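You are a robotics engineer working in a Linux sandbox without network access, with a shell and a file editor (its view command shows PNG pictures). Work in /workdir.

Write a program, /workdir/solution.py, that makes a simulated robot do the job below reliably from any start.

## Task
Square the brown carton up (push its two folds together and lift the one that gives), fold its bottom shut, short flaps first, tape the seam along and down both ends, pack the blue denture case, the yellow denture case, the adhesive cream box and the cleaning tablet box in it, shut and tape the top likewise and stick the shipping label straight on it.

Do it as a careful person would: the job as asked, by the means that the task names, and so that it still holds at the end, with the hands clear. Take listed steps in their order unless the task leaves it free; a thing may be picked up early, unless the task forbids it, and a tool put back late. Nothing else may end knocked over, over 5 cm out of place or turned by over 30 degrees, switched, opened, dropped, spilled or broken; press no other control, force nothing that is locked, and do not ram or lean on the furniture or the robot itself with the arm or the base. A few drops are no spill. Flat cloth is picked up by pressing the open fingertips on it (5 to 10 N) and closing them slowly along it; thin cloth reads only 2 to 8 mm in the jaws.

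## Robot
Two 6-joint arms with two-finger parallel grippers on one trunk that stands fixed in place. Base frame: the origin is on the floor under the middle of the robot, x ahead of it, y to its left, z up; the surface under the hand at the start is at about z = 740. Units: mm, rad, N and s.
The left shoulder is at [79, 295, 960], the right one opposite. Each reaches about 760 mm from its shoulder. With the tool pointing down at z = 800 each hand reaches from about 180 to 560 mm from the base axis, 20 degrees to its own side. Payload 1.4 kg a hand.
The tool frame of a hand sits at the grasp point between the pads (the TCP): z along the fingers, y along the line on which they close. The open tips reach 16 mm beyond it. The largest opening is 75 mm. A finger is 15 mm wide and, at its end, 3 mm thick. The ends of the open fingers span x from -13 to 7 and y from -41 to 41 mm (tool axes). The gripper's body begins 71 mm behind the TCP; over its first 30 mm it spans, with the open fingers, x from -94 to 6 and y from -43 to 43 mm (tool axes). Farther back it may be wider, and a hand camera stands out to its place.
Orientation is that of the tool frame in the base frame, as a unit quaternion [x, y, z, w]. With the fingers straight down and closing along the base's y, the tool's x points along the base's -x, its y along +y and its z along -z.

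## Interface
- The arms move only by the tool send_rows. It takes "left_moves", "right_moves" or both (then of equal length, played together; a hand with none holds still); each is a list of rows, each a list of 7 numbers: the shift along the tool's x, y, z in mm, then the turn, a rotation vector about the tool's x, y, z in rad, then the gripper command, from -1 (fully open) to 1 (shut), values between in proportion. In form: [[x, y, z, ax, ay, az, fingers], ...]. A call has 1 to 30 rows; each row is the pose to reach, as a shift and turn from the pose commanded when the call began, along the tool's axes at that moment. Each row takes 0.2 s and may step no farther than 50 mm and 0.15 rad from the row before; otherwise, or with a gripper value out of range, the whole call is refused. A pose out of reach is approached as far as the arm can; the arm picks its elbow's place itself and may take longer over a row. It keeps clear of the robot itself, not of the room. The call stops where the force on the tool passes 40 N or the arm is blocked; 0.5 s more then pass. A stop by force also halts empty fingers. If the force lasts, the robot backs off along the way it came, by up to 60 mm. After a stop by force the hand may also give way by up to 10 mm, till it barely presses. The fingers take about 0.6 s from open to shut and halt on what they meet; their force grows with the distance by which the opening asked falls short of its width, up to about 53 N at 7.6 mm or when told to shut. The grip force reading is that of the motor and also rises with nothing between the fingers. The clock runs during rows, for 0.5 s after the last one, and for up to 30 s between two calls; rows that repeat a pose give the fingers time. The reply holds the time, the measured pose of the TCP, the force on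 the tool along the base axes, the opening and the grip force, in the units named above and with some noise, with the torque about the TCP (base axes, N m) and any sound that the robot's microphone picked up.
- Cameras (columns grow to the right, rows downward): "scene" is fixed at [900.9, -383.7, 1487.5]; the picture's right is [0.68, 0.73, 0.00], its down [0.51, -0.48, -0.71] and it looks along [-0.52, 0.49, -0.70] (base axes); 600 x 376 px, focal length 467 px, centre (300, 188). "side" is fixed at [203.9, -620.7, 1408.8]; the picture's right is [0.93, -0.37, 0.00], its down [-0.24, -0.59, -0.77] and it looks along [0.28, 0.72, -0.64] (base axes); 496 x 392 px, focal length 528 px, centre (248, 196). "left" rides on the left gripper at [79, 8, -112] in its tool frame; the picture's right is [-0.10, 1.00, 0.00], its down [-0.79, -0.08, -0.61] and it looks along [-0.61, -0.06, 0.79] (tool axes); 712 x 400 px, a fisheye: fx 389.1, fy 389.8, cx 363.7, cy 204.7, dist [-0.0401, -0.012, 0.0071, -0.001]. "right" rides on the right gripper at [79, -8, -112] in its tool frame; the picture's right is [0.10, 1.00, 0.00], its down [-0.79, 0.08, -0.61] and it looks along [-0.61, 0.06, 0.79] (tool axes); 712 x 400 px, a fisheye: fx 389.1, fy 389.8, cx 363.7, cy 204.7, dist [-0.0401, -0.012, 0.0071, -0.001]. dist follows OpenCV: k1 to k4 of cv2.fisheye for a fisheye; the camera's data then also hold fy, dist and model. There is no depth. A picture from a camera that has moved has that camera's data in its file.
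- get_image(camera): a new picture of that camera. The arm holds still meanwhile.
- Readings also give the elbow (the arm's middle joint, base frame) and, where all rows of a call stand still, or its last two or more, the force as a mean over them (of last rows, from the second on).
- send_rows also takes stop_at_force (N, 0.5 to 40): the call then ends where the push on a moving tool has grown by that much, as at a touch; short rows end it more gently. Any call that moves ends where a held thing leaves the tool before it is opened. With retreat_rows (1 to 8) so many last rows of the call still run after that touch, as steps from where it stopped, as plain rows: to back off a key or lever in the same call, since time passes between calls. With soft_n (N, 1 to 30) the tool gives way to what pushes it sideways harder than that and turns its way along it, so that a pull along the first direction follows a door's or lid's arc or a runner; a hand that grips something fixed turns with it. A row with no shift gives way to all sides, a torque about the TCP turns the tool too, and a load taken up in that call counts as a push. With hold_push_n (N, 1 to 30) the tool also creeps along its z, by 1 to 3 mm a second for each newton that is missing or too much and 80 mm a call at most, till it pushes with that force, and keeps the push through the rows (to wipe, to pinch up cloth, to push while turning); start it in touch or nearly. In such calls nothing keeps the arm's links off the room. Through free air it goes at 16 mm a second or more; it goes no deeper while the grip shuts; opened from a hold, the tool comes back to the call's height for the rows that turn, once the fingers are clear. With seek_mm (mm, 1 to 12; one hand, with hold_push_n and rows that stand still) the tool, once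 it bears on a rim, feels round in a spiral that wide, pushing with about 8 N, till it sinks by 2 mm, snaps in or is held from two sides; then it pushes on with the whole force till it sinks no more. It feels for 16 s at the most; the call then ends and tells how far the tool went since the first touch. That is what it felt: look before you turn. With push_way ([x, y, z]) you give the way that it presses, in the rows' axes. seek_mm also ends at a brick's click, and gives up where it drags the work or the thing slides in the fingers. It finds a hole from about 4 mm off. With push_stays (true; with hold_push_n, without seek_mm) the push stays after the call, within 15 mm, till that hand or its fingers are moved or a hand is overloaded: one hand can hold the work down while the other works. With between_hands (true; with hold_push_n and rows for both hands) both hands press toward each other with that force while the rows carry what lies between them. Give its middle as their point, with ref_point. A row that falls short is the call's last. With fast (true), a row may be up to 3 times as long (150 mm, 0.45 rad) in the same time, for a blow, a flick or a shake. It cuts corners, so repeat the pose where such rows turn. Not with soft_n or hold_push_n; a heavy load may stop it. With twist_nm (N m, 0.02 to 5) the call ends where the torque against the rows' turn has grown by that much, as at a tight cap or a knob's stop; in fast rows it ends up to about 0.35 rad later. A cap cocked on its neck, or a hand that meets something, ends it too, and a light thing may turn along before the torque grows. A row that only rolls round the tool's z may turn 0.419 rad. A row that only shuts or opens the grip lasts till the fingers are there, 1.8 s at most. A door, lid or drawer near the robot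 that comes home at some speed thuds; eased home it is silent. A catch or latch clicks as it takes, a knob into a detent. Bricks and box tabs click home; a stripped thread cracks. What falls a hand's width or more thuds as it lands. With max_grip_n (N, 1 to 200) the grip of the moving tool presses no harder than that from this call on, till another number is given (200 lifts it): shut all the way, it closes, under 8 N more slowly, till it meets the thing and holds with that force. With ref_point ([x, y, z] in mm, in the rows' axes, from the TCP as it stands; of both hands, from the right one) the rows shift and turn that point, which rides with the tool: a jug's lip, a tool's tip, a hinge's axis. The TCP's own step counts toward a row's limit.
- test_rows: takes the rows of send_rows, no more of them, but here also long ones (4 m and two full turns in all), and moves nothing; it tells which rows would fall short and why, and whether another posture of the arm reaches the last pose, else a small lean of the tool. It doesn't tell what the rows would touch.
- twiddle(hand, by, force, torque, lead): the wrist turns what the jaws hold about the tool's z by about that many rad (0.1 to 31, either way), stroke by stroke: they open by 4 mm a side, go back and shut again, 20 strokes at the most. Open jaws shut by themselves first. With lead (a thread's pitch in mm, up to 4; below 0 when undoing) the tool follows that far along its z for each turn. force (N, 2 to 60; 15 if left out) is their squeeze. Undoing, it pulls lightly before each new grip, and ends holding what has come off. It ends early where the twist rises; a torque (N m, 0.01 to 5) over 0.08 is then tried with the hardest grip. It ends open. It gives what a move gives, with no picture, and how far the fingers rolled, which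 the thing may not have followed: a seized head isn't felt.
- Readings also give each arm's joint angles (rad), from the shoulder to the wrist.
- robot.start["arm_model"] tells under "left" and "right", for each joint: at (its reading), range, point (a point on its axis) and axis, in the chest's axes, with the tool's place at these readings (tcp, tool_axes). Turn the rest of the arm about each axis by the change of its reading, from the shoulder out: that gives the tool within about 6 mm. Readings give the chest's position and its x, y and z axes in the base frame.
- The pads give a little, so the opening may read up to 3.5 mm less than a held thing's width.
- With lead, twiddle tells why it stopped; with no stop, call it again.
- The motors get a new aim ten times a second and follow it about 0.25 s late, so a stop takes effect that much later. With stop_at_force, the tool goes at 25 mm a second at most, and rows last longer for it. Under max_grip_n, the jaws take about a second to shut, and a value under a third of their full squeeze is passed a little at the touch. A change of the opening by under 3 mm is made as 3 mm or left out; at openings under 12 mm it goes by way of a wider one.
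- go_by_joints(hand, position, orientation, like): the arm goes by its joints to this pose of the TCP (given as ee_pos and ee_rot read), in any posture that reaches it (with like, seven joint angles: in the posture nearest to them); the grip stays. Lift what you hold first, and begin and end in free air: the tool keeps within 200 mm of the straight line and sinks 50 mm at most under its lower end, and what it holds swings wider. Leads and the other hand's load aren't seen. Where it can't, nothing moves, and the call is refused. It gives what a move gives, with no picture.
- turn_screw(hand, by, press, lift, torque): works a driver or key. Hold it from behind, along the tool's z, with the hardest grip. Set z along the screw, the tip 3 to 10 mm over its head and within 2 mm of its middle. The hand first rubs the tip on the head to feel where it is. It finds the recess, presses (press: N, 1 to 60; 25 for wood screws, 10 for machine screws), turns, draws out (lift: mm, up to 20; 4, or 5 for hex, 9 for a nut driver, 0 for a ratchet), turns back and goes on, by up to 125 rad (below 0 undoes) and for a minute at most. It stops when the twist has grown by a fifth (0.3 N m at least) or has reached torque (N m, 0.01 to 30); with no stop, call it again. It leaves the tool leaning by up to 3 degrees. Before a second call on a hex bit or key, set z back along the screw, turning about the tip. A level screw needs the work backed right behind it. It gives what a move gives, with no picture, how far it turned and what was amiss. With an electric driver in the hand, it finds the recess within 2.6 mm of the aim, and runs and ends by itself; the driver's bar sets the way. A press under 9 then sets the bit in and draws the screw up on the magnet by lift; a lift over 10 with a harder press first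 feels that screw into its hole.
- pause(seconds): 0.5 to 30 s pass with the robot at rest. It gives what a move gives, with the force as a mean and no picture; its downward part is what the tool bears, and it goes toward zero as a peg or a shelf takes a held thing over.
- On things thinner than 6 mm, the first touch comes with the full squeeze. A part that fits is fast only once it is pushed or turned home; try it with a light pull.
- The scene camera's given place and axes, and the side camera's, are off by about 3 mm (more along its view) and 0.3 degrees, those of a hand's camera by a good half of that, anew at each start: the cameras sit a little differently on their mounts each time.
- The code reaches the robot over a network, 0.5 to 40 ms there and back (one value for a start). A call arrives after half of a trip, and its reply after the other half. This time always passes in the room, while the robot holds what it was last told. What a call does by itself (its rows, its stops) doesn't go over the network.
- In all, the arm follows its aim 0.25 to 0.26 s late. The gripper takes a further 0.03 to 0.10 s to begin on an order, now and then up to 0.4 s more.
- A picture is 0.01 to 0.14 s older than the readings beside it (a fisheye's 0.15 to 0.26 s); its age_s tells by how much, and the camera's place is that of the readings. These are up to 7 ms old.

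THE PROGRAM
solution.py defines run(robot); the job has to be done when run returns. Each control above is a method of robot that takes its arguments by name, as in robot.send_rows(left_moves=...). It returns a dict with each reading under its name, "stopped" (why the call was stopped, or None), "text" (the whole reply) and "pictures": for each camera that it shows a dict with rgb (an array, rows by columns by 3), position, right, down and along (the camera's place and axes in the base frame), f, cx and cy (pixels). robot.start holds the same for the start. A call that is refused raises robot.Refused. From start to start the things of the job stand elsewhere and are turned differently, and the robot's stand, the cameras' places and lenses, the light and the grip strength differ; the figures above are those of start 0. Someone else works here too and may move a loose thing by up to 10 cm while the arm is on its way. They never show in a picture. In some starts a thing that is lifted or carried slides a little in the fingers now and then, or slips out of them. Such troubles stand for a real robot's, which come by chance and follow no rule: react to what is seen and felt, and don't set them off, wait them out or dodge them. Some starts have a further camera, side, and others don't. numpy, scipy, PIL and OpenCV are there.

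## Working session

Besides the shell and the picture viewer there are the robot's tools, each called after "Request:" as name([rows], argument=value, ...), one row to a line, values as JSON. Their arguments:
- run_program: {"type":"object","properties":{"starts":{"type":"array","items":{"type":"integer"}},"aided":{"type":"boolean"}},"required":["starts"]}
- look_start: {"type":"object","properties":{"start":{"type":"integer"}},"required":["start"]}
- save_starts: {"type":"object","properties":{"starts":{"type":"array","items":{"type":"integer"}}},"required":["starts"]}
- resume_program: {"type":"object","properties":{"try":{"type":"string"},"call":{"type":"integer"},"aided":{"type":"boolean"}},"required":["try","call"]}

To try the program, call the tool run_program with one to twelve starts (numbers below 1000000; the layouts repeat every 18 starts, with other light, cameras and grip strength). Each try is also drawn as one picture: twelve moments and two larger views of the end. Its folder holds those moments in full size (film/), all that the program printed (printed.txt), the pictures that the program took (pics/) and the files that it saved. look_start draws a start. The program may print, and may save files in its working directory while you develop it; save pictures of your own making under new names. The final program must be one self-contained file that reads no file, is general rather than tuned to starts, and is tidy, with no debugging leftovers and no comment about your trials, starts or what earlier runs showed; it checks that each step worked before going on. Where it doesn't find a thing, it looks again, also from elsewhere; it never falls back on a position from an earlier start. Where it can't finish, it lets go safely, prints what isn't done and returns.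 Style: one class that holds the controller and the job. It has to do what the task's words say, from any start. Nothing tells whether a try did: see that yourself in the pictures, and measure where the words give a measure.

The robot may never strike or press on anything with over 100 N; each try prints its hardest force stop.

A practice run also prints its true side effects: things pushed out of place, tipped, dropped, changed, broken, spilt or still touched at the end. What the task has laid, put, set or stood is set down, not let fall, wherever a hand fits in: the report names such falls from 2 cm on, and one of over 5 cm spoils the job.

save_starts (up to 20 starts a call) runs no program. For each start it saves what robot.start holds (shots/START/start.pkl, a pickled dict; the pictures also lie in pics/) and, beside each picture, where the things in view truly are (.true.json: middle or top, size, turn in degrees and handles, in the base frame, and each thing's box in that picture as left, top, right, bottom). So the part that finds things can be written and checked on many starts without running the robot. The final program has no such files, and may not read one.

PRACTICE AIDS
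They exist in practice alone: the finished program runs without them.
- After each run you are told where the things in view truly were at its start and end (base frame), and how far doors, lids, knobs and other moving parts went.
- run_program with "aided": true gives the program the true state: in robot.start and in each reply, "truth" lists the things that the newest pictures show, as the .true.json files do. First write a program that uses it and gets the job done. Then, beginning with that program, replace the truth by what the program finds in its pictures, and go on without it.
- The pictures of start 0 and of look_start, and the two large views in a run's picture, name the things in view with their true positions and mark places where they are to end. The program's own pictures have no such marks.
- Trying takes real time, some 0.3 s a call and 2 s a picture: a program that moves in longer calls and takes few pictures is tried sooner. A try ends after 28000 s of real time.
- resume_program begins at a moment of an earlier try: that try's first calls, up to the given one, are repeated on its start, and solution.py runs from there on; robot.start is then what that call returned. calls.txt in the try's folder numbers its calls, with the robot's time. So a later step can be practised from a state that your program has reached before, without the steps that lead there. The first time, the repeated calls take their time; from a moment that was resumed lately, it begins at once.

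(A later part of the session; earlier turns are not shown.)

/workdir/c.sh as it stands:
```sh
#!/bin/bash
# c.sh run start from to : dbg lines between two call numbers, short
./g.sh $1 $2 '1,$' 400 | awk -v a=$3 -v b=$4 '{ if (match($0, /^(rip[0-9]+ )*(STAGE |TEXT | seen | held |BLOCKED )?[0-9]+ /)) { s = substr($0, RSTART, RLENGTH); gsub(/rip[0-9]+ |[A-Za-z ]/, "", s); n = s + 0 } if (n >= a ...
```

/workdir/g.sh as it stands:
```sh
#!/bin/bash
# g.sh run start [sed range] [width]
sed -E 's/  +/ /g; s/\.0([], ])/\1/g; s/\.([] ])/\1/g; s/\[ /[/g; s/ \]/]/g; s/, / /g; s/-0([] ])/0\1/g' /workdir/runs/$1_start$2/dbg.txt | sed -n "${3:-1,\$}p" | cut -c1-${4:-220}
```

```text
truly, at the start (base frame, mm): blue denture case middle [545.0, 272.0, 758.0], turned -75.0 degrees; brown carton inside top [306.0, 206.0, 813.0], turned -76.0 degrees; yellow denture case middle [557.0, 115.0, 758.0], turned -71.0 degrees; adhesive cream box middle [379.0, -65.0, 752.0], turned 47.0 degrees; cleaning tablet box middle [660.0, -66.0, 757.0], turned 113.0 degrees; shipping label middle [522.0, -109.0, 815.0], turned -85.0 degrees; brown carton left wall middle [340.0, 241.0, 748.0], turned to 2.0 degrees (shut 90.0, open 0.0); brown carton left bottom flap middle [263.0, 221.0, 748.0], turned to 0.0 degrees (shut 90.0, open 0.0); brown carton left top flap middle [418.0, 260.0, 748.0], turned to 0.0 degrees (shut 90.0, open 0.0); brown carton front bottom flap middle [265.0, 196.0, 742.0], turned to 0.0 degrees (shut 90.0, open 0.0); brown carton front top flap middle [428.0, 237.0, 742.0], turned to 0.0 degrees (shut 90.0, open 0.0); brown carton back wall middle [381.0, 81.0, 751.0], turned to 178.0 degrees (shut 90.0, open 0.0); red tape gun middle [420.0, 433.0, 769.0], turned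 4.0 degrees; brown carton back bottom flap middle [299.0, 60.0, 751.0], turned to 0.0 degrees (shut 90.0, open 0.0); brown carton back top flap middle [462.0, 101.0, 751.0], turned to 0.0 degrees (shut 90.0, open 0.0); brown carton right wall middle [387.0, 56.0, 744.0], turned to 2.0 degrees (shut 90.0, open 0.0)
truly, at the end (base frame, mm): brown carton middle [360.0, 107.0, 790.0], turned 28.0 degrees; shipping label middle [395.0, 45.0, 840.0], turned -62.0 degrees; red tape gun middle [420.0, 435.0, 769.0], turned 5.0 degrees; brown carton front top flap middle [377.0, 75.0, 838.0], turned to 90.2 degrees (shut 90.0, open 0.0); brown carton right top flap middle [449.0, 71.0, 834.0], turned to 89.9 degrees (shut 90.0, open 0.0); brown carton right wall middle [481.0, 88.0, 790.0], turned to 88.9 degrees (shut 90.0, open 0.0); brown carton left top flap middle [340.0, 16.0, 834.0], turned to 89.9 degrees (shut 90.0, open 0.0); brown carton back top flap middle [413.0, 12.0, 838.0], turned to 90.2 degrees (shut 90.0, open 0.0); brown carton left wall middle [309.0, -1.0, 790.0], turned to 88.9 degrees (shut 90.0, open 0.0); brown carton back wall middle [429.0, -19.0, 790.0], turned to 91.1 degrees (shut 90.0, open 0.0); carton leaflet middle [717.0, 262.0, 873.0], turned -82.0 degrees; door lever middle [-7.0, 556.0, 1021.0], turned to -0.0 degrees (shut 0.0, open 40.0); label feeder middle [535.0, -99.0, 777.0], turned -74.0 degrees
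truly, parts that move: brown carton left wall turns from 90 (shut) to 0 (open) degrees: 2 at the start, 2 to 135 on the way, 88.9 at the end; brown carton left bottom flap turns from 90 (shut) to 0 (open) degrees: 0 at the start, 0 to 123.1 on the way, 89.7 at the end; brown carton left top flap turns from 90 (shut) to 0 (open) degrees: 0 at the start, 0 to 123.5 on the way, 89.9 at the end; brown carton front bottom flap turns from 90 (shut) to 0 (open) degrees: 0 at the start, -41.1 to 90.4 on the way, 90.2 at the end; brown carton front top flap turns from 90 (shut) to 0 (open) degrees: 0 at the start, -40.2 to 90.4 on the way, 90.2 at the end; brown carton back wall turns from 90 (shut) to 0 (open) degrees: 178 at the start, 45 to 178 on the way, 91.1 at the end; brown carton back bottom flap turns from 90 (shut) to 0 (open) degrees: 0 at the start, -40.2 to 90 on the way, 90 at the end; brown carton back top flap turns from 90 (shut) to 0 (open) degrees: 0 at the start, -40.6 to 90.3 on the way, 90.2 at the end

start 256: the program ran to its end; ended at 1451 s after 1036 calls; force stops 0; side effects: none; picture: runs/099_start256/film.png
truly, at the start (base frame, mm): blue denture case middle [664.0, 164.0, 758.0], turned -92.0 degrees; brown carton inside top [444.0, 134.0, 813.0], turned -96.0 degrees; yellow denture case middle [639.0, -38.0, 758.0], turned 8.0 degrees; adhesive cream box middle [388.0, -142.0, 752.0], turned 152.0 degrees; cleaning tablet box middle [672.0, -154.0, 757.0], turned 167.0 degrees; shipping label middle [536.0, -253.0, 815.0], turned -99.0 degrees; brown carton left bottom flap middle [409.0, 163.0, 748.0], turned to 0.0 degrees (shut 90.0, open 0.0); brown carton front bottom flap middle [403.0, 138.0, 742.0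], turned to 0.0 degrees (shut 90.0, open 0.0); brown carton back bottom flap middle [389.0, -1.0, 751.0], turned to 0.0 degrees (shut 90.0, open 0.0); brown carton left wall middle [489.0, 155.0, 748.0], turned to 2.0 degrees (shut 90.0, open 0.0); brown carton right bottom flap middle [391.0, -27.0, 744.0], turned to -0.0 degrees (shut 90.0, open 0.0); brown carton back wall middle [473.0, -9.0, 751.0], turned to 178.0 degrees (shut 90.0, open 0.0); brown carton right wall middle [470.0, -35.0, 744.0], turned to 2.0 degrees (shut 90.0, open 0.0); brown carton left top flap middle [568.0, 147.0, 748.0], turned to 0.0 degrees (shut 90.0, open 0.0); brown carton front top flap middle [570.0, 122.0, 742.0], turned to 0.0 degrees (shut 90.0, open 0.0); door lever middle [161.0, 495.0, 1021.0], turned to -0.0 degrees (shut 0.0, open 40.0)
truly, at the end (base frame, mm): brown carton middle [421.0, 80.0, 790.0], turned 18.0 degrees; shipping label middle [441.0, 9.0, 840.0], turned -73.0 degrees; brown carton front top flap middle [432.0, 46.0, 838.0], turned to 90.2 degrees (shut 90.0, open 0.0); brown carton right top flap middle [501.0, 31.0, 834.0], turned to 89.9 degrees (shut 90.0, open 0.0); brown carton right wall middle [535.0, 42.0, 790.0], turned to 90.0 degrees (shut 90.0, open 0.0); brown carton back top flap middle [454.0, -22.0, 838.0], turned to 90.0 degrees (shut 90.0, open 0.0); red tape gun middle [561.0, 311.0, 769.0], turned -4.0 degrees; brown carton left top flap middle [385.0, -7.0, 834.0], turned to 89.9 degrees (shut 90.0, open 0.0); brown carton back wall middle [465.0, -56.0, 790.0], turned to 90.0 degrees (shut 90.0, open 0.0); brown carton left wall middle [351.0, -18.0, 790.0], turned to 90.0 degrees (shut 90.0, open 0.0); carton leaflet middle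 [833.0, 108.0, 873.0], turned -91.0 degrees; door lever middle [161.0, 495.0, 1021.0], turned to -0.0 degrees (shut 0.0, open 40.0); label feeder middle [562.0, -257.0, 777.0], turned -99.0 degrees
truly, parts that move: brown carton left bottom flap turns from 90 (shut) to 0 (open) degrees: 0 at the start, 0 to 128.7 on the way, 89.7 at the end; brown carton front bottom flap turns from 90 (shut) to 0 (open) degrees: 0 at the start, -41.2 to 90.3 on the way, 90 at the end; brown carton back bottom flap turns from 90 (shut) to 0 (open) degrees: 0 at the start, -40.3 to 90 on the way, 90 at the end; brown carton left wall turns from 90 (shut) to 0 (open) degrees: 2 at the start, 2 to 135 on the way, 90 at the end; brown carton right bottom flap turns from 90 (shut) to 0 (open) degrees: -0 at the start, -0 to 124.3 on the way, 89.7 at the end; brown carton back wall turns from 90 (shut) to 0 (open) degrees: 178 at the start, 45 to 178 on the way, 90 at the end; brown carton right wall turns from 90 (shut) to 0 (open) degrees: 2 at the start, 2 to 135 on the way, 90 at the end; brown carton left top flap turns from 90 (shut) to 0 (open) degrees: 0 at the start, 0 to 126 on the way, 89.9 at the end

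start 257: the program ran to its end; ended at 1476 s after 1037 calls; force stops 0; side effects: none; picture: runs/099_start257/film.png
truly, at the start (base frame, mm): blue denture case middle [568.0, 219.0, 758.0], turned -82.0 degrees; brown carton inside top [348.0, 178.0, 813.0], turned -86.0 degrees; yellow denture case middle [569.0, 85.0, 758.0], turned 11.0 degrees; adhesive cream box middle [366.0, -171.0, 752.0], turned 144.0 degrees; cleaning tablet box middle [573.0, -31.0, 757.0], turned -102.0 degrees; shipping label middle [530.0, -160.0, 815.0], turned -86.0 degrees; brown carton left bottom flap middle [308.0, 200.0, 748.0], turned to 0.0 degrees (shut 90.0, open 0.0); brown carton left wall middle [388.0, 206.0, 748.0], turned to 2.0 degrees (shut 90.0, open 0.0); brown carton front bottom flap middle [306.0, 175.0, 742.0], turned to 0.0 degrees (shut 90.0, open 0.0); brown carton left top flap middle [468.0, 212.0, 748.0], turned to 0.0 degrees (shut 90.0, open 0.0); red tape gun middle [418.0, 396.0, 769.0], turned 9.0 degrees; brown carton front top flap middle [474.0, 187.0, 742.0], turned to 0.0 degrees (shut 90.0, open 0.0); brown carton back bottom flap middle [316.0, 35.0, 751.0], turned to 0.0 degrees (shut 90.0, open 0.0); brown carton back wall middle [400.0, 41.0, 751.0], turned to 178.0 degrees (shut 90.0, open 0.0); brown carton right bottom flap middle [322.0, 11.0, 744.0], turned to -0.0 degrees (shut 90.0, open 0.0); brown carton right wall middle [402.0, 16.0, 744.0], turned to 2.0 degrees (shut 90.0, open 0.0)
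truly, at the end (base frame, mm): brown carton middle [366.0, 102.0, 790.0], turned 28.0 degrees; shipping label middle [401.0, 41.0, 840.0], turned -62.0 degrees; brown carton front top flap middle [382.0, 71.0, 838.0], turned to 90.3 degrees (shut 90.0, open 0.0); red tape gun middle [416.0, 395.0, 769.0], turned 9.0 degrees; brown carton left top flap middle [346.0, 11.0, 834.0], turned to 89.9 degrees (shut 90.0, open 0.0); brown carton right top flap middle [455.0, 67.0, 834.0], turned to 89.9 degrees (shut 90.0, open 0.0); brown carton back top flap middle [418.0, 8.0, 838.0], turned to 90.3 degrees (shut 90.0, open 0.0); brown carton left wall middle [314.0, -6.0, 790.0], turned to 88.9 degrees (shut 90.0, open 0.0); brown carton right wall middle [486.0, 84.0, 790.0], turned to 88.9 degrees (shut 90.0, open 0.0); door lever middle [9.0, 511.0, 1021.0], turned to -0.0 degrees (shut 0.0, open 40.0); brown carton back wall middle [434.0, -24.0, 790.0], turned to 91.1 degrees (shut 90.0, open 0.0)
truly, parts that move: brown carton left bottom flap turns from 90 (shut) to 0 (open) degrees: 0 at the start, 0 to 123.3 on the way, 89.7 at the end; brown carton left wall turns from 90 (shut) to 0 (open) degrees: 2 at the start, 2 to 135 on the way, 88.9 at the end; brown carton front bottom flap turns from 90 (shut) to 0 (open) degrees: 0 at the start, -40.7 to 90.3 on the way, 90 at the end; brown carton left top flap turns from 90 (shut) to 0 (open) degrees: 0 at the start, 0 to 122.2 on the way, 89.9 at the end; brown carton front top flap turns from 90 (shut) to 0 (open) degrees: 0 at the start, -40.4 to 90.3 on the way, 90.3 at the end; brown carton back bottom flap turns from 90 (shut) to 0 (open) degrees: 0 at the start, -40.3 to 90 on the way, 90 at the end;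 brown carton back wall turns from 90 (shut) to 0 (open) degrees: 178 at the start, 45 to 178 on the way, 91.1 at the end; brown carton right bottom flap turns from 90 (shut) to 0 (open) degrees: -0 at the start, -0 to 121.4 on the way, 89.7 at the end

start 258: the program ran to its end; ended at 1542 s after 1134 calls; force stops 0; side effects: none; picture: runs/099_start258/film.png
truly, at the start (base frame, mm): blue denture case middle [552.0, 335.0, 758.0], turned -96.0 degrees; brown carton inside top [327.0, 265.0, 813.0], turned -93.0 degrees; yellow denture case middle [540.0, 86.0, 758.0], turned -99.0 degrees; adhesive cream box middle [329.0, -118.0, 752.0], turned 128.0 degrees; cleaning tablet box middle [440.0, -116.0, 757.0], turned -7.0 degrees; shipping label middle [540.0, -62.0, 815.0], turned -80.0 degrees; brown carton left wall middle [370.0, 288.0, 748.0], turned to 2.0 degrees (shut 90.0, open 0.0); brown carton left bottom flap middle [290.0, 293.0, 748.0], turned to 0.0 degrees (shut 90.0, open 0.0); brown carton left top flap middle [450.0, 283.0, 748.0], turned to 0.0 degrees (shut 90.0, open 0.0); brown carton front bottom flap middle [285.0, 268.0, 742.0], turned to 0.0 degrees (shut 90.0, open 0.0); brown carton front top flap middle [452.0, 258.0, 742.0], turned to 0.0 degrees (shut 90.0, open 0.0); red tape gun middle [382.0, 508.0, 769.0], turned 8.0 degrees; brown carton back wall middle [360.0, 123.0, 751.0], turned to 178.0 degrees (shut 90.0, open 0.0); brown carton back bottom flap middle [277.0, 128.0, 751.0], turned to 0.0 degrees (shut 90.0, open 0.0); brown carton back top flap middle [444.0, 118.0, 751.0], turned to 0.0 degrees (shut 90.0, open 0.0); brown carton right wall middle [359.0, 98.0, 744.0], turned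 to 2.0 degrees (shut 90.0, open 0.0)
truly, at the end (base frame, mm): brown carton middle [375.0, 121.0, 790.0], turned 27.0 degrees; shipping label middle [404.0, 57.0, 840.0], turned -64.0 degrees; red tape gun middle [379.0, 506.0, 769.0], turned 8.0 degrees; brown carton front top flap middle [391.0, 89.0, 838.0], turned to 90.3 degrees (shut 90.0, open 0.0); brown carton right top flap middle [462.0, 84.0, 834.0], turned to 90.0 degrees (shut 90.0, open 0.0); brown carton left top flap middle [353.0, 30.0, 834.0], turned to 89.9 degrees (shut 90.0, open 0.0); door lever middle [9.0, 619.0, 1021.0], turned to -0.0 degrees (shut 0.0, open 40.0); brown carton front bottom flap middle [391.0, 89.0, 742.0], turned to 90.0 degrees (shut 90.0, open 0.0); brown carton back top flap middle [424.0, 25.0, 838.0], turned to 90.2 degrees (shut 90.0, open 0.0); brown carton right wall middle [494.0, 100.0, 790.0], turned to 89.7 degrees (shut 90.0, open 0.0); brown carton left wall middle [321.0, 13.0, 790.0], turned to 89.7 degrees (shut 90.0, open 0.0); brown carton back wall middle [440.0, -7.0, 790.0], turned to 90.3 degrees (shut 90.0, open 0.0); carton leaflet middle [712.0, 315.0, 873.0], turned -87.0 degrees
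truly, parts that move: brown carton left wall turns from 90 (shut) to 0 (open) degrees: 2 at the start, 2 to 135 on the way, 89.7 at the end; brown carton left bottom flap turns from 90 (shut) to 0 (open) degrees: 0 at the start, 0 to 122.3 on the way, 89.7 at the end; brown carton left top flap turns from 90 (shut) to 0 (open) degrees: 0 at the start, 0 to 110.7 on the way, 89.9 at the end; brown carton front bottom flap turns from 90 (shut) to 0 (open) degrees: 0 at the start, -41 to 90.3 on the way, 90 at the end; brown carton front top flap turns from 90 (shut) to 0 (open) degrees: 0 at the start, -40.6 to 90.3 on the way, 90.3 at the end; brown carton back wall turns from 90 (shut) to 0 (open) degrees: 178 at the start, 45 to 178 on the way, 90.3 at the end; brown carton back bottom flap turns from 90 (shut) to 0 (open) degrees: 0 at the start, -39.8 to 90.2 on the way, 90 at the end; brown carton back top flap turns from 90 (shut) to 0 (open) degrees: 0 at the start, -40.4 to 90.3 on the way, 90.2 at the end

start 259: the program ran to its end; ended at 1532 s after 1102 calls; force stops 0; side effects: none; picture: runs/099_start259/film.png
truly, at the start (base frame, mm): blue denture case middle [660.0, 177.0, 758.0], turned 103.0 degrees; brown carton inside top [397.0, 88.0, 813.0], turned -77.0 degrees; yellow denture case middle [657.0, -69.0, 758.0], turned -80.0 degrees; adhesive cream box middle [512.0, -220.0, 752.0], turned -176.0 degrees; cleaning tablet box middle [394.0, -278.0, 757.0], turned -178.0 degrees; shipping label middle [666.0, -229.0, 815.0], turned -113.0 degrees; brown carton left bottom flap middle [355.0, 103.0, 748.0], turned to 0.0 degrees (shut 90.0, open 0.0); brown carton front bottom flap middle [357.0, 78.0, 742.0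], turned to 0.0 degrees (shut 90.0, open 0.0); brown carton right bottom flap middle [398.0, -82.0, 744.0], turned to -0.0 degrees (shut 90.0, open 0.0); brown carton back bottom flap middle [388.0, -58.0, 751.0], turned to 0.0 degrees (shut 90.0, open 0.0); brown carton left wall middle [432.0, 122.0, 748.0], turned to 2.0 degrees (shut 90.0, open 0.0); brown carton back wall middle [470.0, -39.0, 751.0], turned to 178.0 degrees (shut 90.0, open 0.0); brown carton left top flap middle [510.0, 140.0, 748.0], turned to 0.0 degrees (shut 90.0, open 0.0); brown carton front top flap middle [520.0, 116.0, 742.0], turned to 0.0 degrees (shut 90.0, open 0.0); brown carton back top flap middle [552.0, -20.0, 751.0], turned to 0.0 degrees (shut 90.0, open 0.0); red tape gun middle [519.0, 323.0, 769.0], turned 3.0 degrees
truly, at the end (base frame, mm): brown carton middle [407.0, 63.0, 790.0], turned 24.0 degrees; shipping label middle [439.0, -3.0, 840.0], turned -67.0 degrees; brown carton front top flap middle [421.0, 31.0, 838.0], turned to 90.3 degrees (shut 90.0, open 0.0); brown carton right top flap middle [492.0, 22.0, 834.0], turned to 89.9 degrees (shut 90.0, open 0.0); brown carton back top flap middle [452.0, -35.0, 838.0], turned to 90.2 degrees (shut 90.0, open 0.0); brown carton right wall middle [525.0, 37.0, 790.0], turned to 89.1 degrees (shut 90.0, open 0.0); brown carton left top flap middle [380.0, -26.0, 834.0], turned to 89.9 degrees (shut 90.0, open 0.0); red tape gun middle [519.0, 322.0, 769.0], turned 1.0 degrees; brown carton back wall middle [466.0, -67.0, 790.0], turned to 90.9 degrees (shut 90.0, open 0.0); brown carton left wall middle [347.0, -41.0, 790.0], turned to 89.1 degrees (shut 90.0, open 0.0); door lever middle [148.0, 471.0, 1021.0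], turned to -0.0 degrees (shut 0.0, open 40.0); carton leaflet middle [820.0, 106.0, 873.0], turned -92.0 degrees
truly, parts that move: brown carton left bottom flap turns from 90 (shut) to 0 (open) degrees: 0 at the start, 0 to 124.3 on the way, 89.7 at the end; brown carton front bottom flap turns from 90 (shut) to 0 (open) degrees: 0 at the start, -41.8 to 90.3 on the way, 90 at the end; brown carton right bottom flap turns from 90 (shut) to 0 (open) degrees: -0 at the start, -0 to 128.8 on the way, 89.7 at the end; brown carton back bottom flap turns from 90 (shut) to 0 (open) degrees: 0 at the start, -37.9 to 90 on the way, 90 at the end; brown carton left wall turns from 90 (shut) to 0 (open) degrees: 2 at the start, 2 to 135 on the way, 89.1 at the end; brown carton back wall turns from 90 (shut) to 0 (open) degrees: 178 at the start, 45 to 178 on the way, 90.9 at the end; brown carton left top flap turns from 90 (shut) to 0 (open) degrees: 0 at the start, 0 to 118.6 on the way, 89.9 at the end; brown carton front top flap turns from 90 (shut) to 0 (open) degrees: 0 at the start, -40.3 to 90.4 on the way, 90.3 at the end

start 260: the program ran to its end; ended at 1437 s after 1011 calls; force stops 0; side effects: none; picture: runs/099_start260/film.png
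truly, at the start (base frame, mm): blue denture case middle [607.0, 265.0, 758.0], turned -104.0 degrees; brown carton inside top [358.0, 228.0, 813.0], turned -87.0 degrees; yellow denture case middle [599.0, 162.0, 758.0], turned -87.0 degrees; adhesive cream box middle [420.0, -134.0, 752.0], turned -11.0 degrees; cleaning tablet box middle [599.0, 30.0, 757.0], turned -82.0 degrees; shipping label middle [543.0, -113.0, 815.0], turned -110.0 degrees; brown carton left bottom flap middle [319.0, 251.0, 748.0], turned to 0.0 degrees (shut 90.0, open 0.0); brown carton front bottom flap middle [317.0, 226.0, 742.0], turned to 0.0 degrees (shut 90.0, open 0.0); brown carton left wall middle [399.0, 255.0, 748.0], turned to 2.0 degrees (shut 90.0, open 0.0); brown carton back bottom flap middle [323.0, 86.0, 751.0], turned to 0.0 degrees (shut 90.0, open 0.0); brown carton left top flap middle [479.0, 259.0, 748.0], turned to 0.0 degrees (shut 90.0, open 0.0); brown carton back wall middle [407.0, 90.0, 751.0], turned to 178.0 degrees (shut 90.0, open 0.0); brown carton front top flap middle [484.0, 234.0, 742.0], turned to 0.0 degrees (shut 90.0, open 0.0); brown carton right bottom flap middle [328.0, 62.0, 744.0], turned to -0.0 degrees (shut 90.0, open 0.0); brown carton right wall middle [408.0, 65.0, 744.0], turned to 2.0 degrees (shut 90.0, open 0.0); brown carton back top flap middle [490.0, 94.0, 751.0], turned to 0.0 degrees (shut 90.0, open 0.0)
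truly, at the end (base frame, mm): brown carton middle [363.0, 110.0, 790.0], turned 27.0 degrees; shipping label middle [402.0, 46.0, 840.0], turned -63.0 degrees; red tape gun middle [471.0, 460.0, 769.0], turned -5.0 degrees; brown carton front top flap middle [379.0, 78.0, 838.0], turned to 90.2 degrees (shut 90.0, open 0.0); brown carton right top flap middle [451.0, 73.0, 834.0], turned to 89.9 degrees (shut 90.0, open 0.0); brown carton right wall middle [483.0, 89.0, 790.0], turned to 89.1 degrees (shut 90.0, open 0.0); brown carton left top flap middle [341.0, 19.0, 834.0], turned to 89.9 degrees (shut 90.0, open 0.0); brown carton back top flap middle [413.0, 14.0, 838.0], turned to 89.9 degrees (shut 90.0, open 0.0); brown carton left wall middle [309.0, 2.0, 790.0], turned to 89.1 degrees (shut 90.0, open 0.0); door lever middle [81.0, 620.0, 1021.0], turned to -0.0 degrees (shut 0.0, open 40.0); brown carton back wall middle [429.0, -18.0, 790.0], turned to 90.9 degrees (shut 90.0, open 0.0); carton leaflet middle [767.0, 278.0, 873.0], turned -93.0 degrees
truly, parts that move: brown carton left bottom flap turns from 90 (shut) to 0 (open) degrees: 0 at the start, 0 to 124.9 on the way, 89.7 at the end; brown carton front bottom flap turns from 90 (shut) to 0 (open) degrees: 0 at the start, -41.5 to 90.3 on the way, 90 at the end; brown carton left wall turns from 90 (shut) to 0 (open) degrees: 2 at the start, 2 to 135 on the way, 89.1 at the end; brown carton back bottom flap turns from 90 (shut) to 0 (open) degrees: 0 at the start, -40.2 to 90 on the way, 90 at the end; brown carton left top flap turns from 90 (shut) to 0 (open) degrees: 0 at the start, 0 to 126.2 on the way, 89.9 at the end; brown carton back wall turns from 90 (shut) to 0 (open) degrees: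 178 at the start, 45 to 178 on the way, 90.9 at the end; brown carton front top flap turns from 90 (shut) to 0 (open) degrees: 0 at the start, -39.4 to 90.3 on the way, 90.2 at the end; brown carton right bottom flap turns from 90 (shut) to 0 (open) degrees: -0 at the start, -0 to 124.2 on the way, 89.7 at the end

start 264: the program ran to its end; ended at 1425 s after 1011 calls; force stops 0; side effects: none; picture: runs/099_start264/film.png
truly, at the start (base frame, mm): brown carton middle [288.0, 381.0, 742.0], turned -59.0 degrees; blue denture case middle [419.0, 524.0, 758.0], turned -60.0 degrees; brown carton inside top [252.0, 359.0, 813.0], turned -59.0 degrees; yellow denture case middle [497.0, 419.0, 758.0], turned -50.0 degrees; adhesive cream box middle [444.0, 98.0, 752.0], turned -81.0 degrees; cleaning tablet box middle [572.0, 327.0, 757.0], turned 71.0 degrees; shipping label middle [563.0, 124.0, 815.0], turned -70.0 degrees; red tape gun middle [197.0, 561.0, 769.0], turned 45.0 degrees; brown carton left wall middle [275.0, 402.0, 748.0], turned to 2.0 degrees (shut 90.0, open 0.0); brown carton left bottom flap middle [206.0, 361.0, 748.0], turned to 0.0 degrees (shut 90.0, open 0.0); brown carton left top flap middle [343.0, 444.0, 748.0], turned to 0.0 degrees (shut 90.0, open 0.0); brown carton front bottom flap middle [216.0, 337.0, 742.0], turned to 0.0 degrees (shut 90.0, open 0.0); brown carton front top flap middle [359.0, 424.0, 742.0], turned to 0.0 degrees (shut 90.0, open 0.0); door lever middle [-189.0, 413.0, 1021.0], turned to -0.0 degrees (shut 0.0, open 40.0); brown carton back wall middle [360.0, 261.0, 751.0], turned to 178.0 degrees (shut 90.0, open 0.0); brown carton back bottom flap middle [289.0, 218.0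, 751.0], turned to 0.0 degrees (shut 90.0, open 0.0)
truly, at the end (base frame, mm): brown carton middle [372.0, 266.0, 790.0], turned 22.0 degrees; shipping label middle [403.0, 196.0, 840.0], turned -69.0 degrees; red tape gun middle [199.0, 562.0, 769.0], turned 45.0 degrees; brown carton left top flap middle [342.0, 176.0, 834.0], turned to 89.9 degrees (shut 90.0, open 0.0); brown carton front top flap middle [386.0, 232.0, 838.0], turned to 90.2 degrees (shut 90.0, open 0.0); brown carton left wall middle [309.0, 163.0, 790.0], turned to 89.6 degrees (shut 90.0, open 0.0); brown carton back top flap middle [413.0, 166.0, 838.0], turned to 90.0 degrees (shut 90.0, open 0.0); brown carton right top flap middle [456.0, 222.0, 834.0], turned to 89.9 degrees (shut 90.0, open 0.0); brown carton back wall middle [426.0, 132.0, 790.0], turned to 90.4 degrees (shut 90.0, open 0.0); brown carton right wall middle [489.0, 235.0, 790.0], turned to 89.6 degrees (shut 90.0, open 0.0); door lever middle [-189.0, 413.0, 1021.0], turned to -0.0 degrees (shut 0.0, open 40.0); carton leaflet middle [592.0, 571.0, 873.0], turned -48.0 degrees
truly, parts that move: brown carton left wall turns from 90 (shut) to 0 (open) degrees: 2 at the start, 2 to 135 on the way, 89.6 at the end; brown carton left bottom flap turns from 90 (shut) to 0 (open) degrees: 0 at the start, 0 to 127.5 on the way, 89.7 at the end; brown carton left top flap turns from 90 (shut) to 0 (open) degrees: 0 at the start, -0.4 to 131.8 on the way, 89.9 at the end; brown carton front bottom flap turns from 90 (shut) to 0 (open) degrees: 0 at the start, -41.2 to 90.4 on the way, 90 at the end; brown carton front top flap turns from 90 (shut) to 0 (open) degrees: 0 at the start, -39.6 to 90.4 on the way, 90.2 at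 the end; door lever turns from 0 (shut) to 40 (open) degrees: -0 at the start, -0 to -0 on the way, -0 at the end; brown carton back wall turns from 90 (shut) to 0 (open) degrees: 178 at the start, 45 to 178 on the way, 90.4 at the end; brown carton back bottom flap turns from 90 (shut) to 0 (open) degrees: 0 at the start, -45.6 to 90 on the way, 90 at the end

start 265: the program ran to its end; ended at 1592 s after 1118 calls; force stops 0; side effects: none; picture: runs/099_start265/film.png
truly, at the start (base frame, mm): blue denture case middle [607.0, 268.0, 758.0], turned -48.0 degrees; brown carton inside top [363.0, 169.0, 813.0], turned -82.0 degrees; yellow denture case middle [635.0, 147.0, 758.0], turned -91.0 degrees; adhesive cream box middle [548.0, -145.0, 752.0], turned 93.0 degrees; cleaning tablet box middle [643.0, 51.0, 757.0], turned 2.0 degrees; shipping label middle [632.0, -140.0, 815.0], turned -106.0 degrees; brown carton left bottom flap middle [322.0, 189.0, 748.0], turned to 0.0 degrees (shut 90.0, open 0.0); brown carton left wall middle [401.0, 200.0, 748.0], turned to 2.0 degrees (shut 90.0, open 0.0); brown carton front bottom flap middle [322.0, 164.0, 742.0], turned to 0.0 degrees (shut 90.0, open 0.0); brown carton left top flap middle [480.0, 211.0, 748.0], turned to 0.0 degrees (shut 90.0, open 0.0); brown carton front top flap middle [488.0, 186.0, 742.0], turned to 0.0 degrees (shut 90.0, open 0.0); brown carton back bottom flap middle [340.0, 25.0, 751.0], turned to 0.0 degrees (shut 90.0, open 0.0); brown carton back wall middle [424.0, 36.0, 751.0], turned to 178.0 degrees (shut 90.0, open 0.0); brown carton right bottom flap middle [348.0, 1.0, 744.0], turned to -0.0 degrees (shut 90.0, open 0.0); brown carton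 right wall middle [427.0, 11.0, 744.0], turned to 2.0 degrees (shut 90.0, open 0.0); brown carton back top flap middle [507.0, 48.0, 751.0], turned to 0.0 degrees (shut 90.0, open 0.0)
truly, at the end (base frame, mm): brown carton middle [394.0, 108.0, 790.0], turned 24.0 degrees; shipping label middle [421.0, 40.0, 840.0], turned -66.0 degrees; brown carton front top flap middle [408.0, 75.0, 838.0], turned to 90.3 degrees (shut 90.0, open 0.0); red tape gun middle [503.0, 452.0, 769.0], turned 8.0 degrees; brown carton right top flap middle [479.0, 67.0, 834.0], turned to 90.0 degrees (shut 90.0, open 0.0); brown carton right wall middle [512.0, 81.0, 790.0], turned to 89.8 degrees (shut 90.0, open 0.0); brown carton left top flap middle [367.0, 18.0, 834.0], turned to 90.0 degrees (shut 90.0, open 0.0); brown carton back top flap middle [438.0, 9.0, 838.0], turned to 90.3 degrees (shut 90.0, open 0.0); brown carton left wall middle [334.0, 3.0, 790.0], turned to 89.8 degrees (shut 90.0, open 0.0); brown carton back wall middle [452.0, -23.0, 790.0], turned to 90.2 degrees (shut 90.0, open 0.0); door lever middle [92.0, 557.0, 1021.0], turned to -0.0 degrees (shut 0.0, open 40.0); carton leaflet middle [802.0, 237.0, 873.0], turned -88.0 degrees
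truly, parts that move: brown carton left bottom flap turns from 90 (shut) to 0 (open) degrees: 0 at the start, 0 to 124.9 on the way, 89.7 at the end; brown carton left wall turns from 90 (shut) to 0 (open) degrees: 2 at the start, 2 to 135 on the way, 89.8 at the end; brown carton front bottom flap turns from 90 (shut) to 0 (open) degrees: 0 at the start, -40.7 to 90.3 on the way, 90 at the end; brown carton left top flap turns from 90 (shut) to 0 (open) degrees: 0 at the start, 0 to 124.2 on the way, 90 at the end; brown carton front top flap turns from 90 (shut) to 0 (open) degrees: 0 at the start, -40.1 to 90.4 on the way, 90.3 at the end; brown carton back bottom flap turns from 90 (shut) to 0 (open) degrees: 0 at the start, -39.9 to 90 on the way, 90 at the end; brown carton back wall turns from 90 (shut) to 0 (open) degrees: 178 at the start, 45 to 178 on the way, 90.2 at the end; brown carton right bottom flap turns from 90 (shut) to 0 (open) degrees: -0 at the start, -0 to 122.7 on the way, 89.7 at the end

start 267: the program ran to its end; ended at 646 s after 424 calls; force stops 0; side effects: none; picture: runs/099_start267/film.png
truly, at the start (base frame, mm): blue denture case middle [500.0, 223.0, 758.0], turned -108.0 degrees; brown carton inside top [260.0, 135.0, 813.0], turned -83.0 degrees; yellow denture case middle [506.0, 123.0, 758.0], turned 10.0 degrees; adhesive cream box middle [371.0, -131.0, 752.0], turned 11.0 degrees; cleaning tablet box middle [504.0, -69.0, 757.0], turned 49.0 degrees; shipping label middle [497.0, -210.0, 815.0], turned -112.0 degrees; brown carton left top flap middle [378.0, 174.0, 748.0], turned to 0.0 degrees (shut 90.0, open 0.0); brown carton left wall middle [299.0, 165.0, 748.0], turned to 2.0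 degrees (shut 90.0, open 0.0); brown carton front top flap middle [385.0, 150.0, 742.0], turned to 0.0 degrees (shut 90.0, open 0.0); brown carton left bottom flap middle [219.0, 155.0, 748.0], turned to 0.0 degrees (shut 90.0, open 0.0); red tape gun middle [355.0, 354.0, 769.0], turned 4.0 degrees; brown carton front bottom flap middle [218.0, 130.0, 742.0], turned to 0.0 degrees (shut 90.0, open 0.0); brown carton back top flap middle [402.0, 11.0, 751.0], turned to 0.0 degrees (shut 90.0, open 0.0); brown carton back wall middle [318.0, 1.0, 751.0], turned to 178.0 degrees (shut 90.0, open 0.0); brown carton right top flap middle [401.0, -15.0, 744.0], turned to -0.0 degrees (shut 90.0, open 0.0); brown carton right wall middle [322.0, -24.0, 744.0], turned to 2.0 degrees (shut 90.0, open 0.0)
truly, at the end (base frame, mm): brown carton middle [378.0, -66.0, 759.0], turned -151.0 degrees; blue denture case middle [500.0, 223.0, 758.0], turned -108.0 degrees; brown carton inside top [347.0, -32.0, 828.0], turned -151.0 degrees; yellow denture case middle [507.0, 123.0, 758.0], turned 9.0 degrees; adhesive cream box middle [411.0, -211.0, 752.0], turned 30.0 degrees; cleaning tablet box middle [522.0, -98.0, 757.0], turned 61.0 degrees; shipping label middle [497.0, -210.0, 815.0], turned -112.0 degrees; red tape gun middle [352.0, 356.0, 769.0], turned 4.0 degrees; brown carton back bottom flap middle [310.0, -2.0, 897.0], turned to -0.5 degrees (shut 90.0, open 0.0); brown carton left bottom flap middle [393.0, 7.0, 836.0], turned to 73.5 degrees (shut 90.0, open 0.0); brown carton back wall middle [350.0, -75.0, 900.0], turned to 92.4 degrees (shut 90.0, open 0.0); brown carton right bottom flap middle [284.0, -53.0, 818.0], turned to 74.8 degrees (shut 90.0,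 open 0.0); brown carton front bottom flap middle [338.0, 8.0, 757.0], turned to 1.8 degrees (shut 90.0, open 0.0); brown carton left wall middle [448.0, -25.0, 846.0], turned to 87.6 degrees (shut 90.0, open 0.0); door lever middle [-25.0, 502.0, 1021.0], turned to -0.0 degrees (shut 0.0, open 40.0); brown carton right wall middle [280.0, -116.0, 814.0], turned to 87.6 degrees (shut 90.0, open 0.0)
truly, parts that move: brown carton left top flap turns from 90 (shut) to 0 (open) degrees: 0 at the start, -1.4 to 3.2 on the way, -1.4 at the end; brown carton left wall turns from 90 (shut) to 0 (open) degrees: 2 at the start, 2 to 135 on the way, 87.6 at the end; brown carton front top flap turns from 90 (shut) to 0 (open) degrees: 0 at the start, -7.3 to 8.5 on the way, 1.3 at the end; brown carton left bottom flap turns from 90 (shut) to 0 (open) degrees: 0 at the start, -0.1 to 125.3 on the way, 73.5 at the end; brown carton front bottom flap turns from 90 (shut) to 0 (open) degrees: 0 at the start, -40.8 to 16.3 on the way, 1.8 at the end; brown carton back top flap turns from 90 (shut) to 0 (open) degrees: 0 at the start, -0.8 to 5 on the way, 0.5 at the end; brown carton back wall turns from 90 (shut) to 0 (open) degrees: 178 at the start, 45 to 178 on the way, 92.4 at the end; brown carton right top flap turns from 90 (shut) to 0 (open) degrees: -0 at the start, -0 to 2.6 on the way, 0.6 at the end
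Not done, as the carton isn't found: shutting and taping its bottom, turning it over, packing it, shutting and taping its top, sticking the label on
```

```bash
cd /workdir && python3 dg.py 099 | cut -c1-900; grep -h "^flat q" runs/099*/dbg.txt | tr '\n' ' '
```

```text
== 252 (L0): Sq93 G145 Up167 |L188 sh188 mv188 {198 right hand out of reach, approached as far as the arm can: row 1 (row } sp206 lo249 ho304 g325 t339 <1/3S/2/3/8/1/1S> Tu463 Tu491 {MOVED 513 brown carton [ 11. -25. 0.] -4 [232, 314]} sp517 T531 Y561 mv561 Y607 B637 B668 C699 |L727 sh727 mv727 lo770 ho825 g846 t859 <2/2/8/2/2SS> La955 rg1053 END1081
== 253 (L1): Sq95 G149 Up171 |L193 sh193 mv193 sp210 lo252 ho307 g328 t341 <2/3/8/2/1S> Tu435 Tu462 sp489 Y503 mv503 T548 mv548 B595 mv595 B643 T673 mv673 C720 |L748 sh748 mv748 lo790 ho845 g867 t880 <2/2/8/2/1SS> La975 rg1074 END1102
== 254 (L2): Sq95 {MOVED 136 brown carton [ -3. -12. 0.] 0 [286, 243]} G142 Up164 |L185 sh185 mv185 sp202 lo244 ho299 g320 t333 <2/3/8/2/1S> Tu428 Tu456 sp482 T496 B524 Y553 mv553 C599 |L626 sh626 mv626 lo668 ho723 g744 t758 <2/2/7/2/1SS> ho853 g874 t888 <2/3/7/2/1S> La982 rg1082 END1110
== 255 (L3): Sq99 {MOVED 145 brown carton [ 3. -13. 0.] -1 [292, 245]} G151 Up173 |L195 sh195 mv195 sp213 lo255 ho313 g335 t348 <2/2/7/2/1S> ho442 g463 t476 <2/3/8/2/1S> Tu570 Tu598 sp624 B638 Y668 T696 mv696 {MISSED 74.2} {MOVED 727 label feeder [-11. 7. 0.] 11 [116, 389]} T751 {761 the left upper arm leant on something, up to 8 N} {762 the left upper arm leant on something, up to 8 N} T782 {MOVED 783 cleaning tablet box [52. -5. 0.] 0 [271, 81]} C814 |L843 sh843 mv843 lo886 ho941 g963 t976 <2/3/8/2/1S> La1073 rg1174 END1202
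== 256 (L4): Sq93 G144 Up166 |L188 sh188 mv188 sp205 lo247 ho302 g323 t336 <2/3/8/2/1S> Tu430 Tu457 {MOVED 479 brown carton [ 13. -26. 0.] -3 [223, 312]} sp483 T497 mv497 Y543 mv543 {MOVED 560 yellow denture case [ 7. -69. 0.] 2 [429, 84]} {MOVED 561 yellow denture case [ 3. -24. 0.] 0 [471, 103]} B592 mv592 B640 C671 |L700 sh700 lo726 ho781 g802 t815 <2/3/8/2/3SSS> La909 rg1008 END1036
== 257 (L5): Sq93 G145 Up167 |L189 sh189 mv189 sp206 lo248 ho303 g324 t337 <2/2/8/2/1S> Tu431 Tu458 sp485 B499 T528 mv528 {MOVED 545 cleaning tablet box [-46. 12. 0.] 1 [426, 86]} {MOVED 546 cleaning tablet box [-14. 4. 0.] 0 [390, 94]} T577 Y606 mv606 C651 |L681 sh681 mv681 lo726 ho781 g802 t816 <2/2/8/2/1S> La911 rg1009 END1037
== 258 (L6): Sq95 G145 Up167 |L188 sh188 mv188 sp206 lo247 ho302 g324 t337 <2/3/7/2/0S> Tu432 Tu459 sp486 T500 B530 Y560 C596 {608 stopped in row 6 (right hand): the held thing left the tool; the comma} C624 |L653 sh653 mv653 lo695 ho750 g771 t785 <3/2/7/1/1S> ho879 g900 t914 <2/3/8/2/2SS> La1008 rg1106 END1134
== 259 (L7): Sq93 G145 Up167 |L189 sh189 mv189 sp205 lo248 ho303 g324 t337 <2/3/8/2/1S> Tu431 Tu458 {MOVED 480 brown carton [ 11. -20. 0.] -4 [225, 291]} sp484 T498 B526 mv526 B574 Y604 mv604 {MOVED 627 yellow denture case [11. 9. 4.] 4 [425, 42]} {MISSED 75.0} {MOVED 632 yellow denture case [-40. -36. -2.] -2 [425, 73]} Y644 mv644 Y692 C722 |L749 sh749 mv749 lo791 ho846 g867 t880 <2/3/8/2/2SS> La974 rg1074 END1102
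== 260 (L8): Sq94 G145 Up167 |L188 sh188 mv188 sp205 lo247 ho302 g323 t336 <2/2/8/2/0S> Tu430 Tu457 sp483 T497 mv500 mv519 Y570 B599 C628 |L658 sh658 mv658 lo700 ho755 g776 t790 <2/2/8/2/3SSS> La884 rg983 END1011
== 264 (L12): Sq94 G147 Up169 |L191 sh191 mv191 sp208 lo251 ho307 {BLOCKED 318 28.2} g328 t342 <1/3/2/3/8/1/1S> Tu466 Tu496 sp523 T537 B565 Y594 C630 |L658 sh658 mv658 lo700 ho755 {BLOCKED 766 25.8} g775 t789 <2/3/8/2/1S> La884 rg983 END1011
== 265 (L13): Sq95 G146 Up168 |L190 sh190 mv190 sp207 lo249 ho304 g325 t338 <2/2/8/2/0S> Tu432 Tu459 sp486 B500 {MOVED 501 blue denture case [23. 56. 0.] -1 [82, 533]} {MOVED 502 blue denture case [12. 28. 0.] 0 [93, 587]} mv503 Y550 {560 stopped in row 8 (left hand): the held thing left the tool; the comman} Y576 T614 mv614 T662 C693 mv693 C739 |L768 sh768 mv768 lo810 ho865 g886 t899 <3/2/8/2/0S> La993 rg1090 END1118
== 267 (L15): Sq94 G144 Up166 |L188 sh188 mv188 sp205 lo247 {BLOCKED 263 30.4} {BLOCKED 265 28.7 8.7} {MOVED 281 cleaning tablet box [ 12. -18. 0.] 0 [284, 302]} {MOVED 283 adhesive cream box [ 38. -77. 0.] 21 [209, 255]} {MOVED 284 brown carton [ 0. 45. -85.] -4 [244, 176]} 
   !!308 TROUBLE the carton isn't found
   
   !!336 TROUBLE the carton isn't found
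   
   !!364 TROUBLE the carton isn't found
   
   !!392 TROUBLE the carton isn't found
   
   !!396 FAILED the carton isn't found
   rg396 END424
flat q95 flat q98 flat q98 flat q99 flat q98 flat q99 flat q98 flat q97 flat q97 flat q95 flat q98 flat q97 
```

View /workdir/runs/099_start267/film.png

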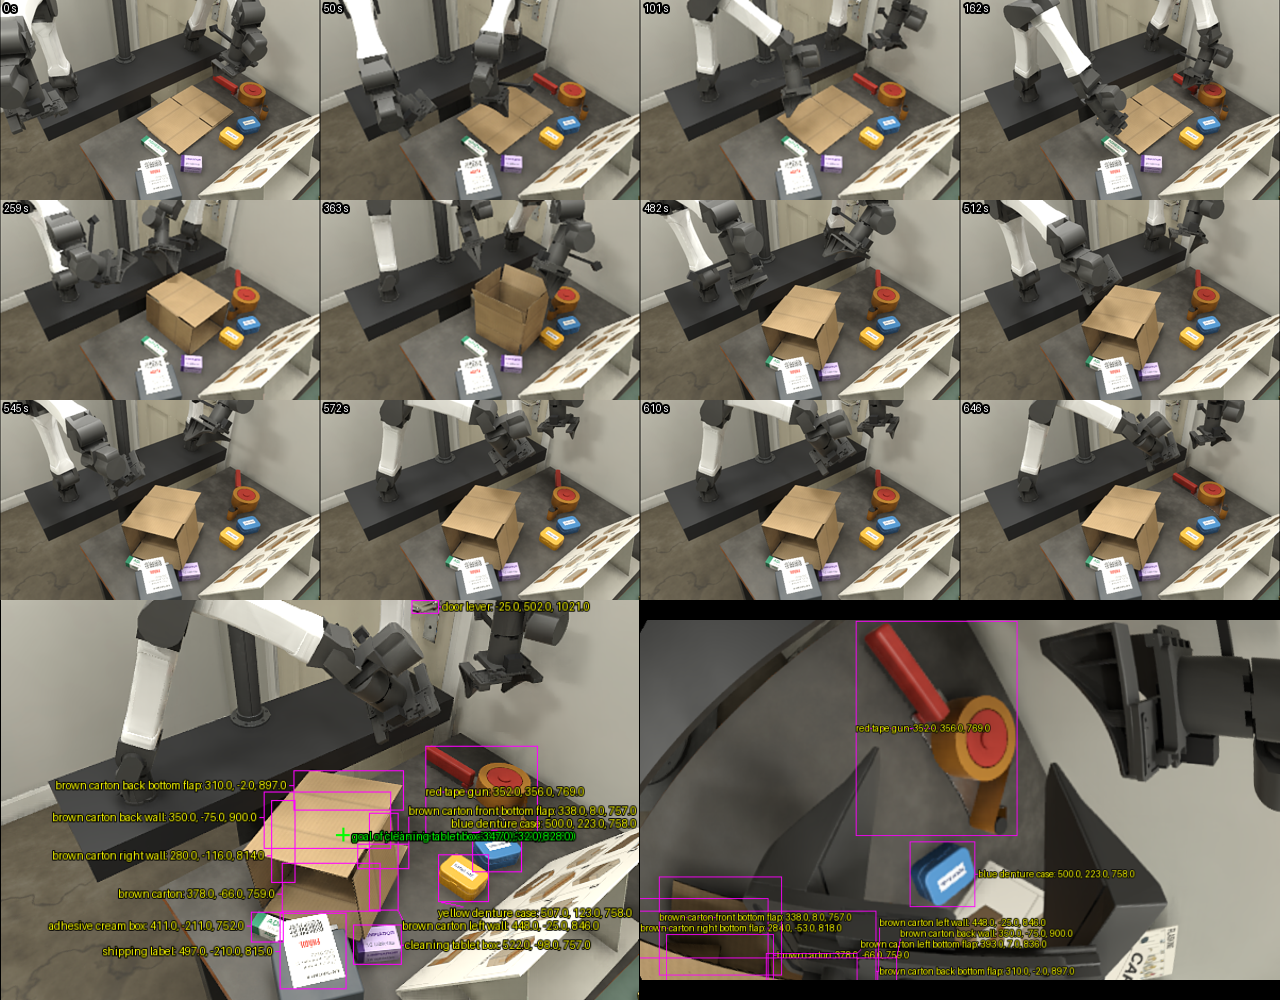

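```bash
cd /workdir && ./c.sh 099 267 186 290 230
```

```text
 seen 188 carton q92 [317 66 859] 97 err [3 -2 0] [0 0 0] shear -14.2 +2 flaps [0 1 0 -18] [-1 1 4 1]
STAGE 188 284s the long flaps don't stay folded
STAGE 188 284s the short flaps don't stay folded
station [371.4 15 19 11.9] 38.6
 [24.3 34.1 24.6 35]
STAGE 188 284s the carton doesn't get to its place
set [371.4 15 19] right 21.2
watch left [390 9.1 -29.2 -22] 12.2
194 gripped bbf=-18 Fbf=1 lw=76 [319 83 901] -84 |r [250 64 945] e [0 -1 -1] 0 F [0 0 1]
197 set bbf=-18 Fbf=2 lw=85 [387 21 901] -162 |r [356 83 944] e [0 1 -1] 0 F [0 -1 1]
 seen 205 carton q92 [382 19 859] 18 err [1 -1 0] [0 0 1] shear -4.7 -1 flaps [0 1 0 -18] [-2 0 0 1]
STAGE 205 318s the long flaps don't stay out
pair left [-8.9 0 0.7] 19.8
pair right [14.8 -0.1 -0.6] 19.6
pair left [-8.9 0 0.7] 19.8
pair right [14.8 -0.1 -0.6] 19.6
211 spread bbf=-40 Fbf=-40 lw=84 [387 21 901] -161 |l [1 94 75] e [-1 0 0] 1 F [0 -1 0] |r [5 -95 77] e [1 -1 2] 1 F [0 0 0]
 seen 219 carton q90 [381 20 859] 19 err [1 -1 0] [0 0 0] shear -5.7 +0 flaps [0 -15 0 -16] [-2 0 0 1]
pair left [-4 -26.2 -114.1 -8.8 -1.5] 12.4
pair right [17.3 5.8 137.8 -7.3 20.1] 12.1
pair left [-4.3 -31.2 -118.2 -11 16.3] 10.9
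pair right [20.1 1.4 145 -9.6 17.6] 13.3
239 short 121 bbf=-15 Fbf=-14 lbf=125 lw=87 rbf=127 [381 16 901] -162 |l [46 3 16] e [-8 3 -6] 1 F [1 -1 -1] |r [-55 -2 18] e [-2 -2 -5] 1 F [-1 0 -3]
 seen 247 carton q90 [379 15 859] 18 err [1 0 0] [0 0 0] shear -2.7 +0 flaps [75 -15 76 -16] [-2 0 1 -1]
STAGE 247 404s long flaps
station [339 -17 23.9 5.4] 37.0
 [21.3 25.1 21.6 35]
long [69.4 -76 -45 0.5 4.5] 5.2
second [-0.5 22.8 -24.6 -9 -14.8 12.9] 11.7
252 gripped bbf=-16 Fbf=-14 lbf=74 lw=87 rbf=76 [381 17 901] -162 |r [-62 -83 92] e [0 0 -1] 0 F [-4 -1 2]
255 set bbf=-17 Fbf=-14 lbf=74 lw=84 rbf=76 [349 -12 902] -157 |r [-61 -84 92] e [0 -1 -1] 0 F [-8 -1 5]
BLOCKED 263 30.4
264 shorts bbf=-16 btf=5 Fbf=2 Ftf=-6 lbf=74 lw=87 rbf=76 [350 -24 901] -160 |l [1 -8 70] e [1 -18 23] 5 F [1 -2 -11]
BLOCKED 265 28.7 8.7
265 roll bbf=-10 btf=5 Fbf=4 Ftf=-7 lbf=74 lw=88 rbf=76 [349 -25 901] -160 |l [0 -10 70] e [0 -19 23] 5 F [1 -1 -11] |r [-61 -87 93] e [0 -9 0] 3 F [-4 1 2]
269 outside bbf=-12 Fbf=-10 Ftf=1 lbf=74 lw=85 rbf=76 [346 -10 903] -157 t89 |l [-1 118 89] e [-1 1 0] 0 F [0 1 1] |r [-61 -77 95] e [1 1 2] 1 F [-4 -1 2]
270 push -34 bbf=12 Fbf=10 Ftf=8 lbf=75 rbf=76 [355 20 929] -164 t71 |l [13 115 82] e [13 12 -7] 5 F [-3 -2 0] |r [-46 -6 127] e [15 24 56] 27 F [-1 -3 -17]
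271 push -22 bbf=13 Fbf=11 Ftf=8 lbf=75 rbf=77 [357 15 929] -165 t71 |l [9 110 86] e [9 17 -9] 5 F [-4 -6 0] |r [-48 -10 127] e [13 20 55] 27 F [0 -3 -18]
272 push -10 bbf=13 Fbf=11 Ftf=6 lbf=75 rbf=77 [361 2 931] -168 t71 |l [12 95 87] e [11 13 -12] 4 F [-7 -6 4] |r [-51 -19 127] e [10 11 56] 27 F [2 -1 -19]
273 push 1 bbf=13 Fbf=11 lbf=75 rbf=77 [367 -14 932] -170 t70 |l [14 79 88] e [14 7 -12] 4 F [-9 -8 7] |r [-53 -31 128] e [8 0 55] 24 F [-2 5 -15]
274 push 13 bbf=13 Fbf=12 lbf=76 rbf=77 [368 -28 933] -172 t71 |l [11 64 91] e [11 3 -9] 3 F [-11 -8 8] |r [-58 -43 128] e [4 -10 52] 21 F [0 6 -15]
275 push 25 bbf=14 Fbf=12 lbf=76 rbf=78 [370 -44 932] -174 t72 |l [8 48 92] e [7 -3 -5] 2 F [-11 -9 7] |r [-62 -57 127] e [-1 -21 47] 19 F [2 7 -13]
276 push 37 bbf=14 Fbf=13 lbf=76 rbf=78 [370 -54 930] -172 t70 |l [4 39 89] e [3 -1 -2] 2 F [-12 -11 4] |r [-64 -67 128] e [-3 -29 46] 18 F [4 8 -13]
277 push 49 bbf=14 btf=3 Fbf=13 lbf=77 rbf=78 [370 -57 930] -172 t69 |l [1 37 88] e [1 5 4] 2 F [-12 -14 -1] |r [-64 -70 129] e [-3 -31 47] 18 F [2 8 -13]
278 push 61 bbf=14 Fbf=14 lbf=77 rbf=78 [372 -65 928] -173 t68 |l [0 30 86] e [0 4 10] 2 F [-12 -15 -5] |r [-65 -75 128] e [-4 -36 46] 18 F [1 8 -12]
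279 push 73 bbf=14 Fbf=15 lbf=77 rbf=78 [372 -65 929] -173 t68 |l [0 30 85] e [-1 9 19] 2 F [-12 -17 -11] |r [-66 -76 127] e [-5 -37 45] 18 F [0 8 -12]
280 push 85 bbf=15 Fbf=15 lbf=78 rbf=78 [372 -66 929] -173 t68 |l [-2 28 86] e [-2 10 31] 2 F [-11 -19 -16] |r [-66 -77 128] e [-5 -38 46] 18 F [0 7 -13]
MOVED 281 cleaning tablet box [12 -18 0] 0 [284 302]
281 push 97 bbf=15 Fbf=15 lbf=78 rbf=78 rtf=2 [371 -74 924] -172 t64 |l [-6 25 76] e [-7 7 32] 3 F [-10 -18 -19] |r [-68 -80 126] e [-7 -42 45] 17 F [1 6 -12]
MOVED 283 adhesive cream box [38 -77 0] 21 [209 255]
283 both bbf=2 Fbf=1 Ftf=1 lbf=74 lw=87 rbf=75 [378 -140 922] -148 t48 |l [-62 -15 45] e [-63 -33 0] 15 F [0 -2 0] |r [-67 -33 132] e [-6 -9 -15] 5 F [1 2 3]
MOVED 284 brown carton [0 45 -85] -4 [244 176]
 seen 290 carton q62 [364 -71 830] 29 err [-25 54 29] [-82 -32 -11] shear 2.4 -5 flaps [-1 0 1 1] [81 52 79 31]
```

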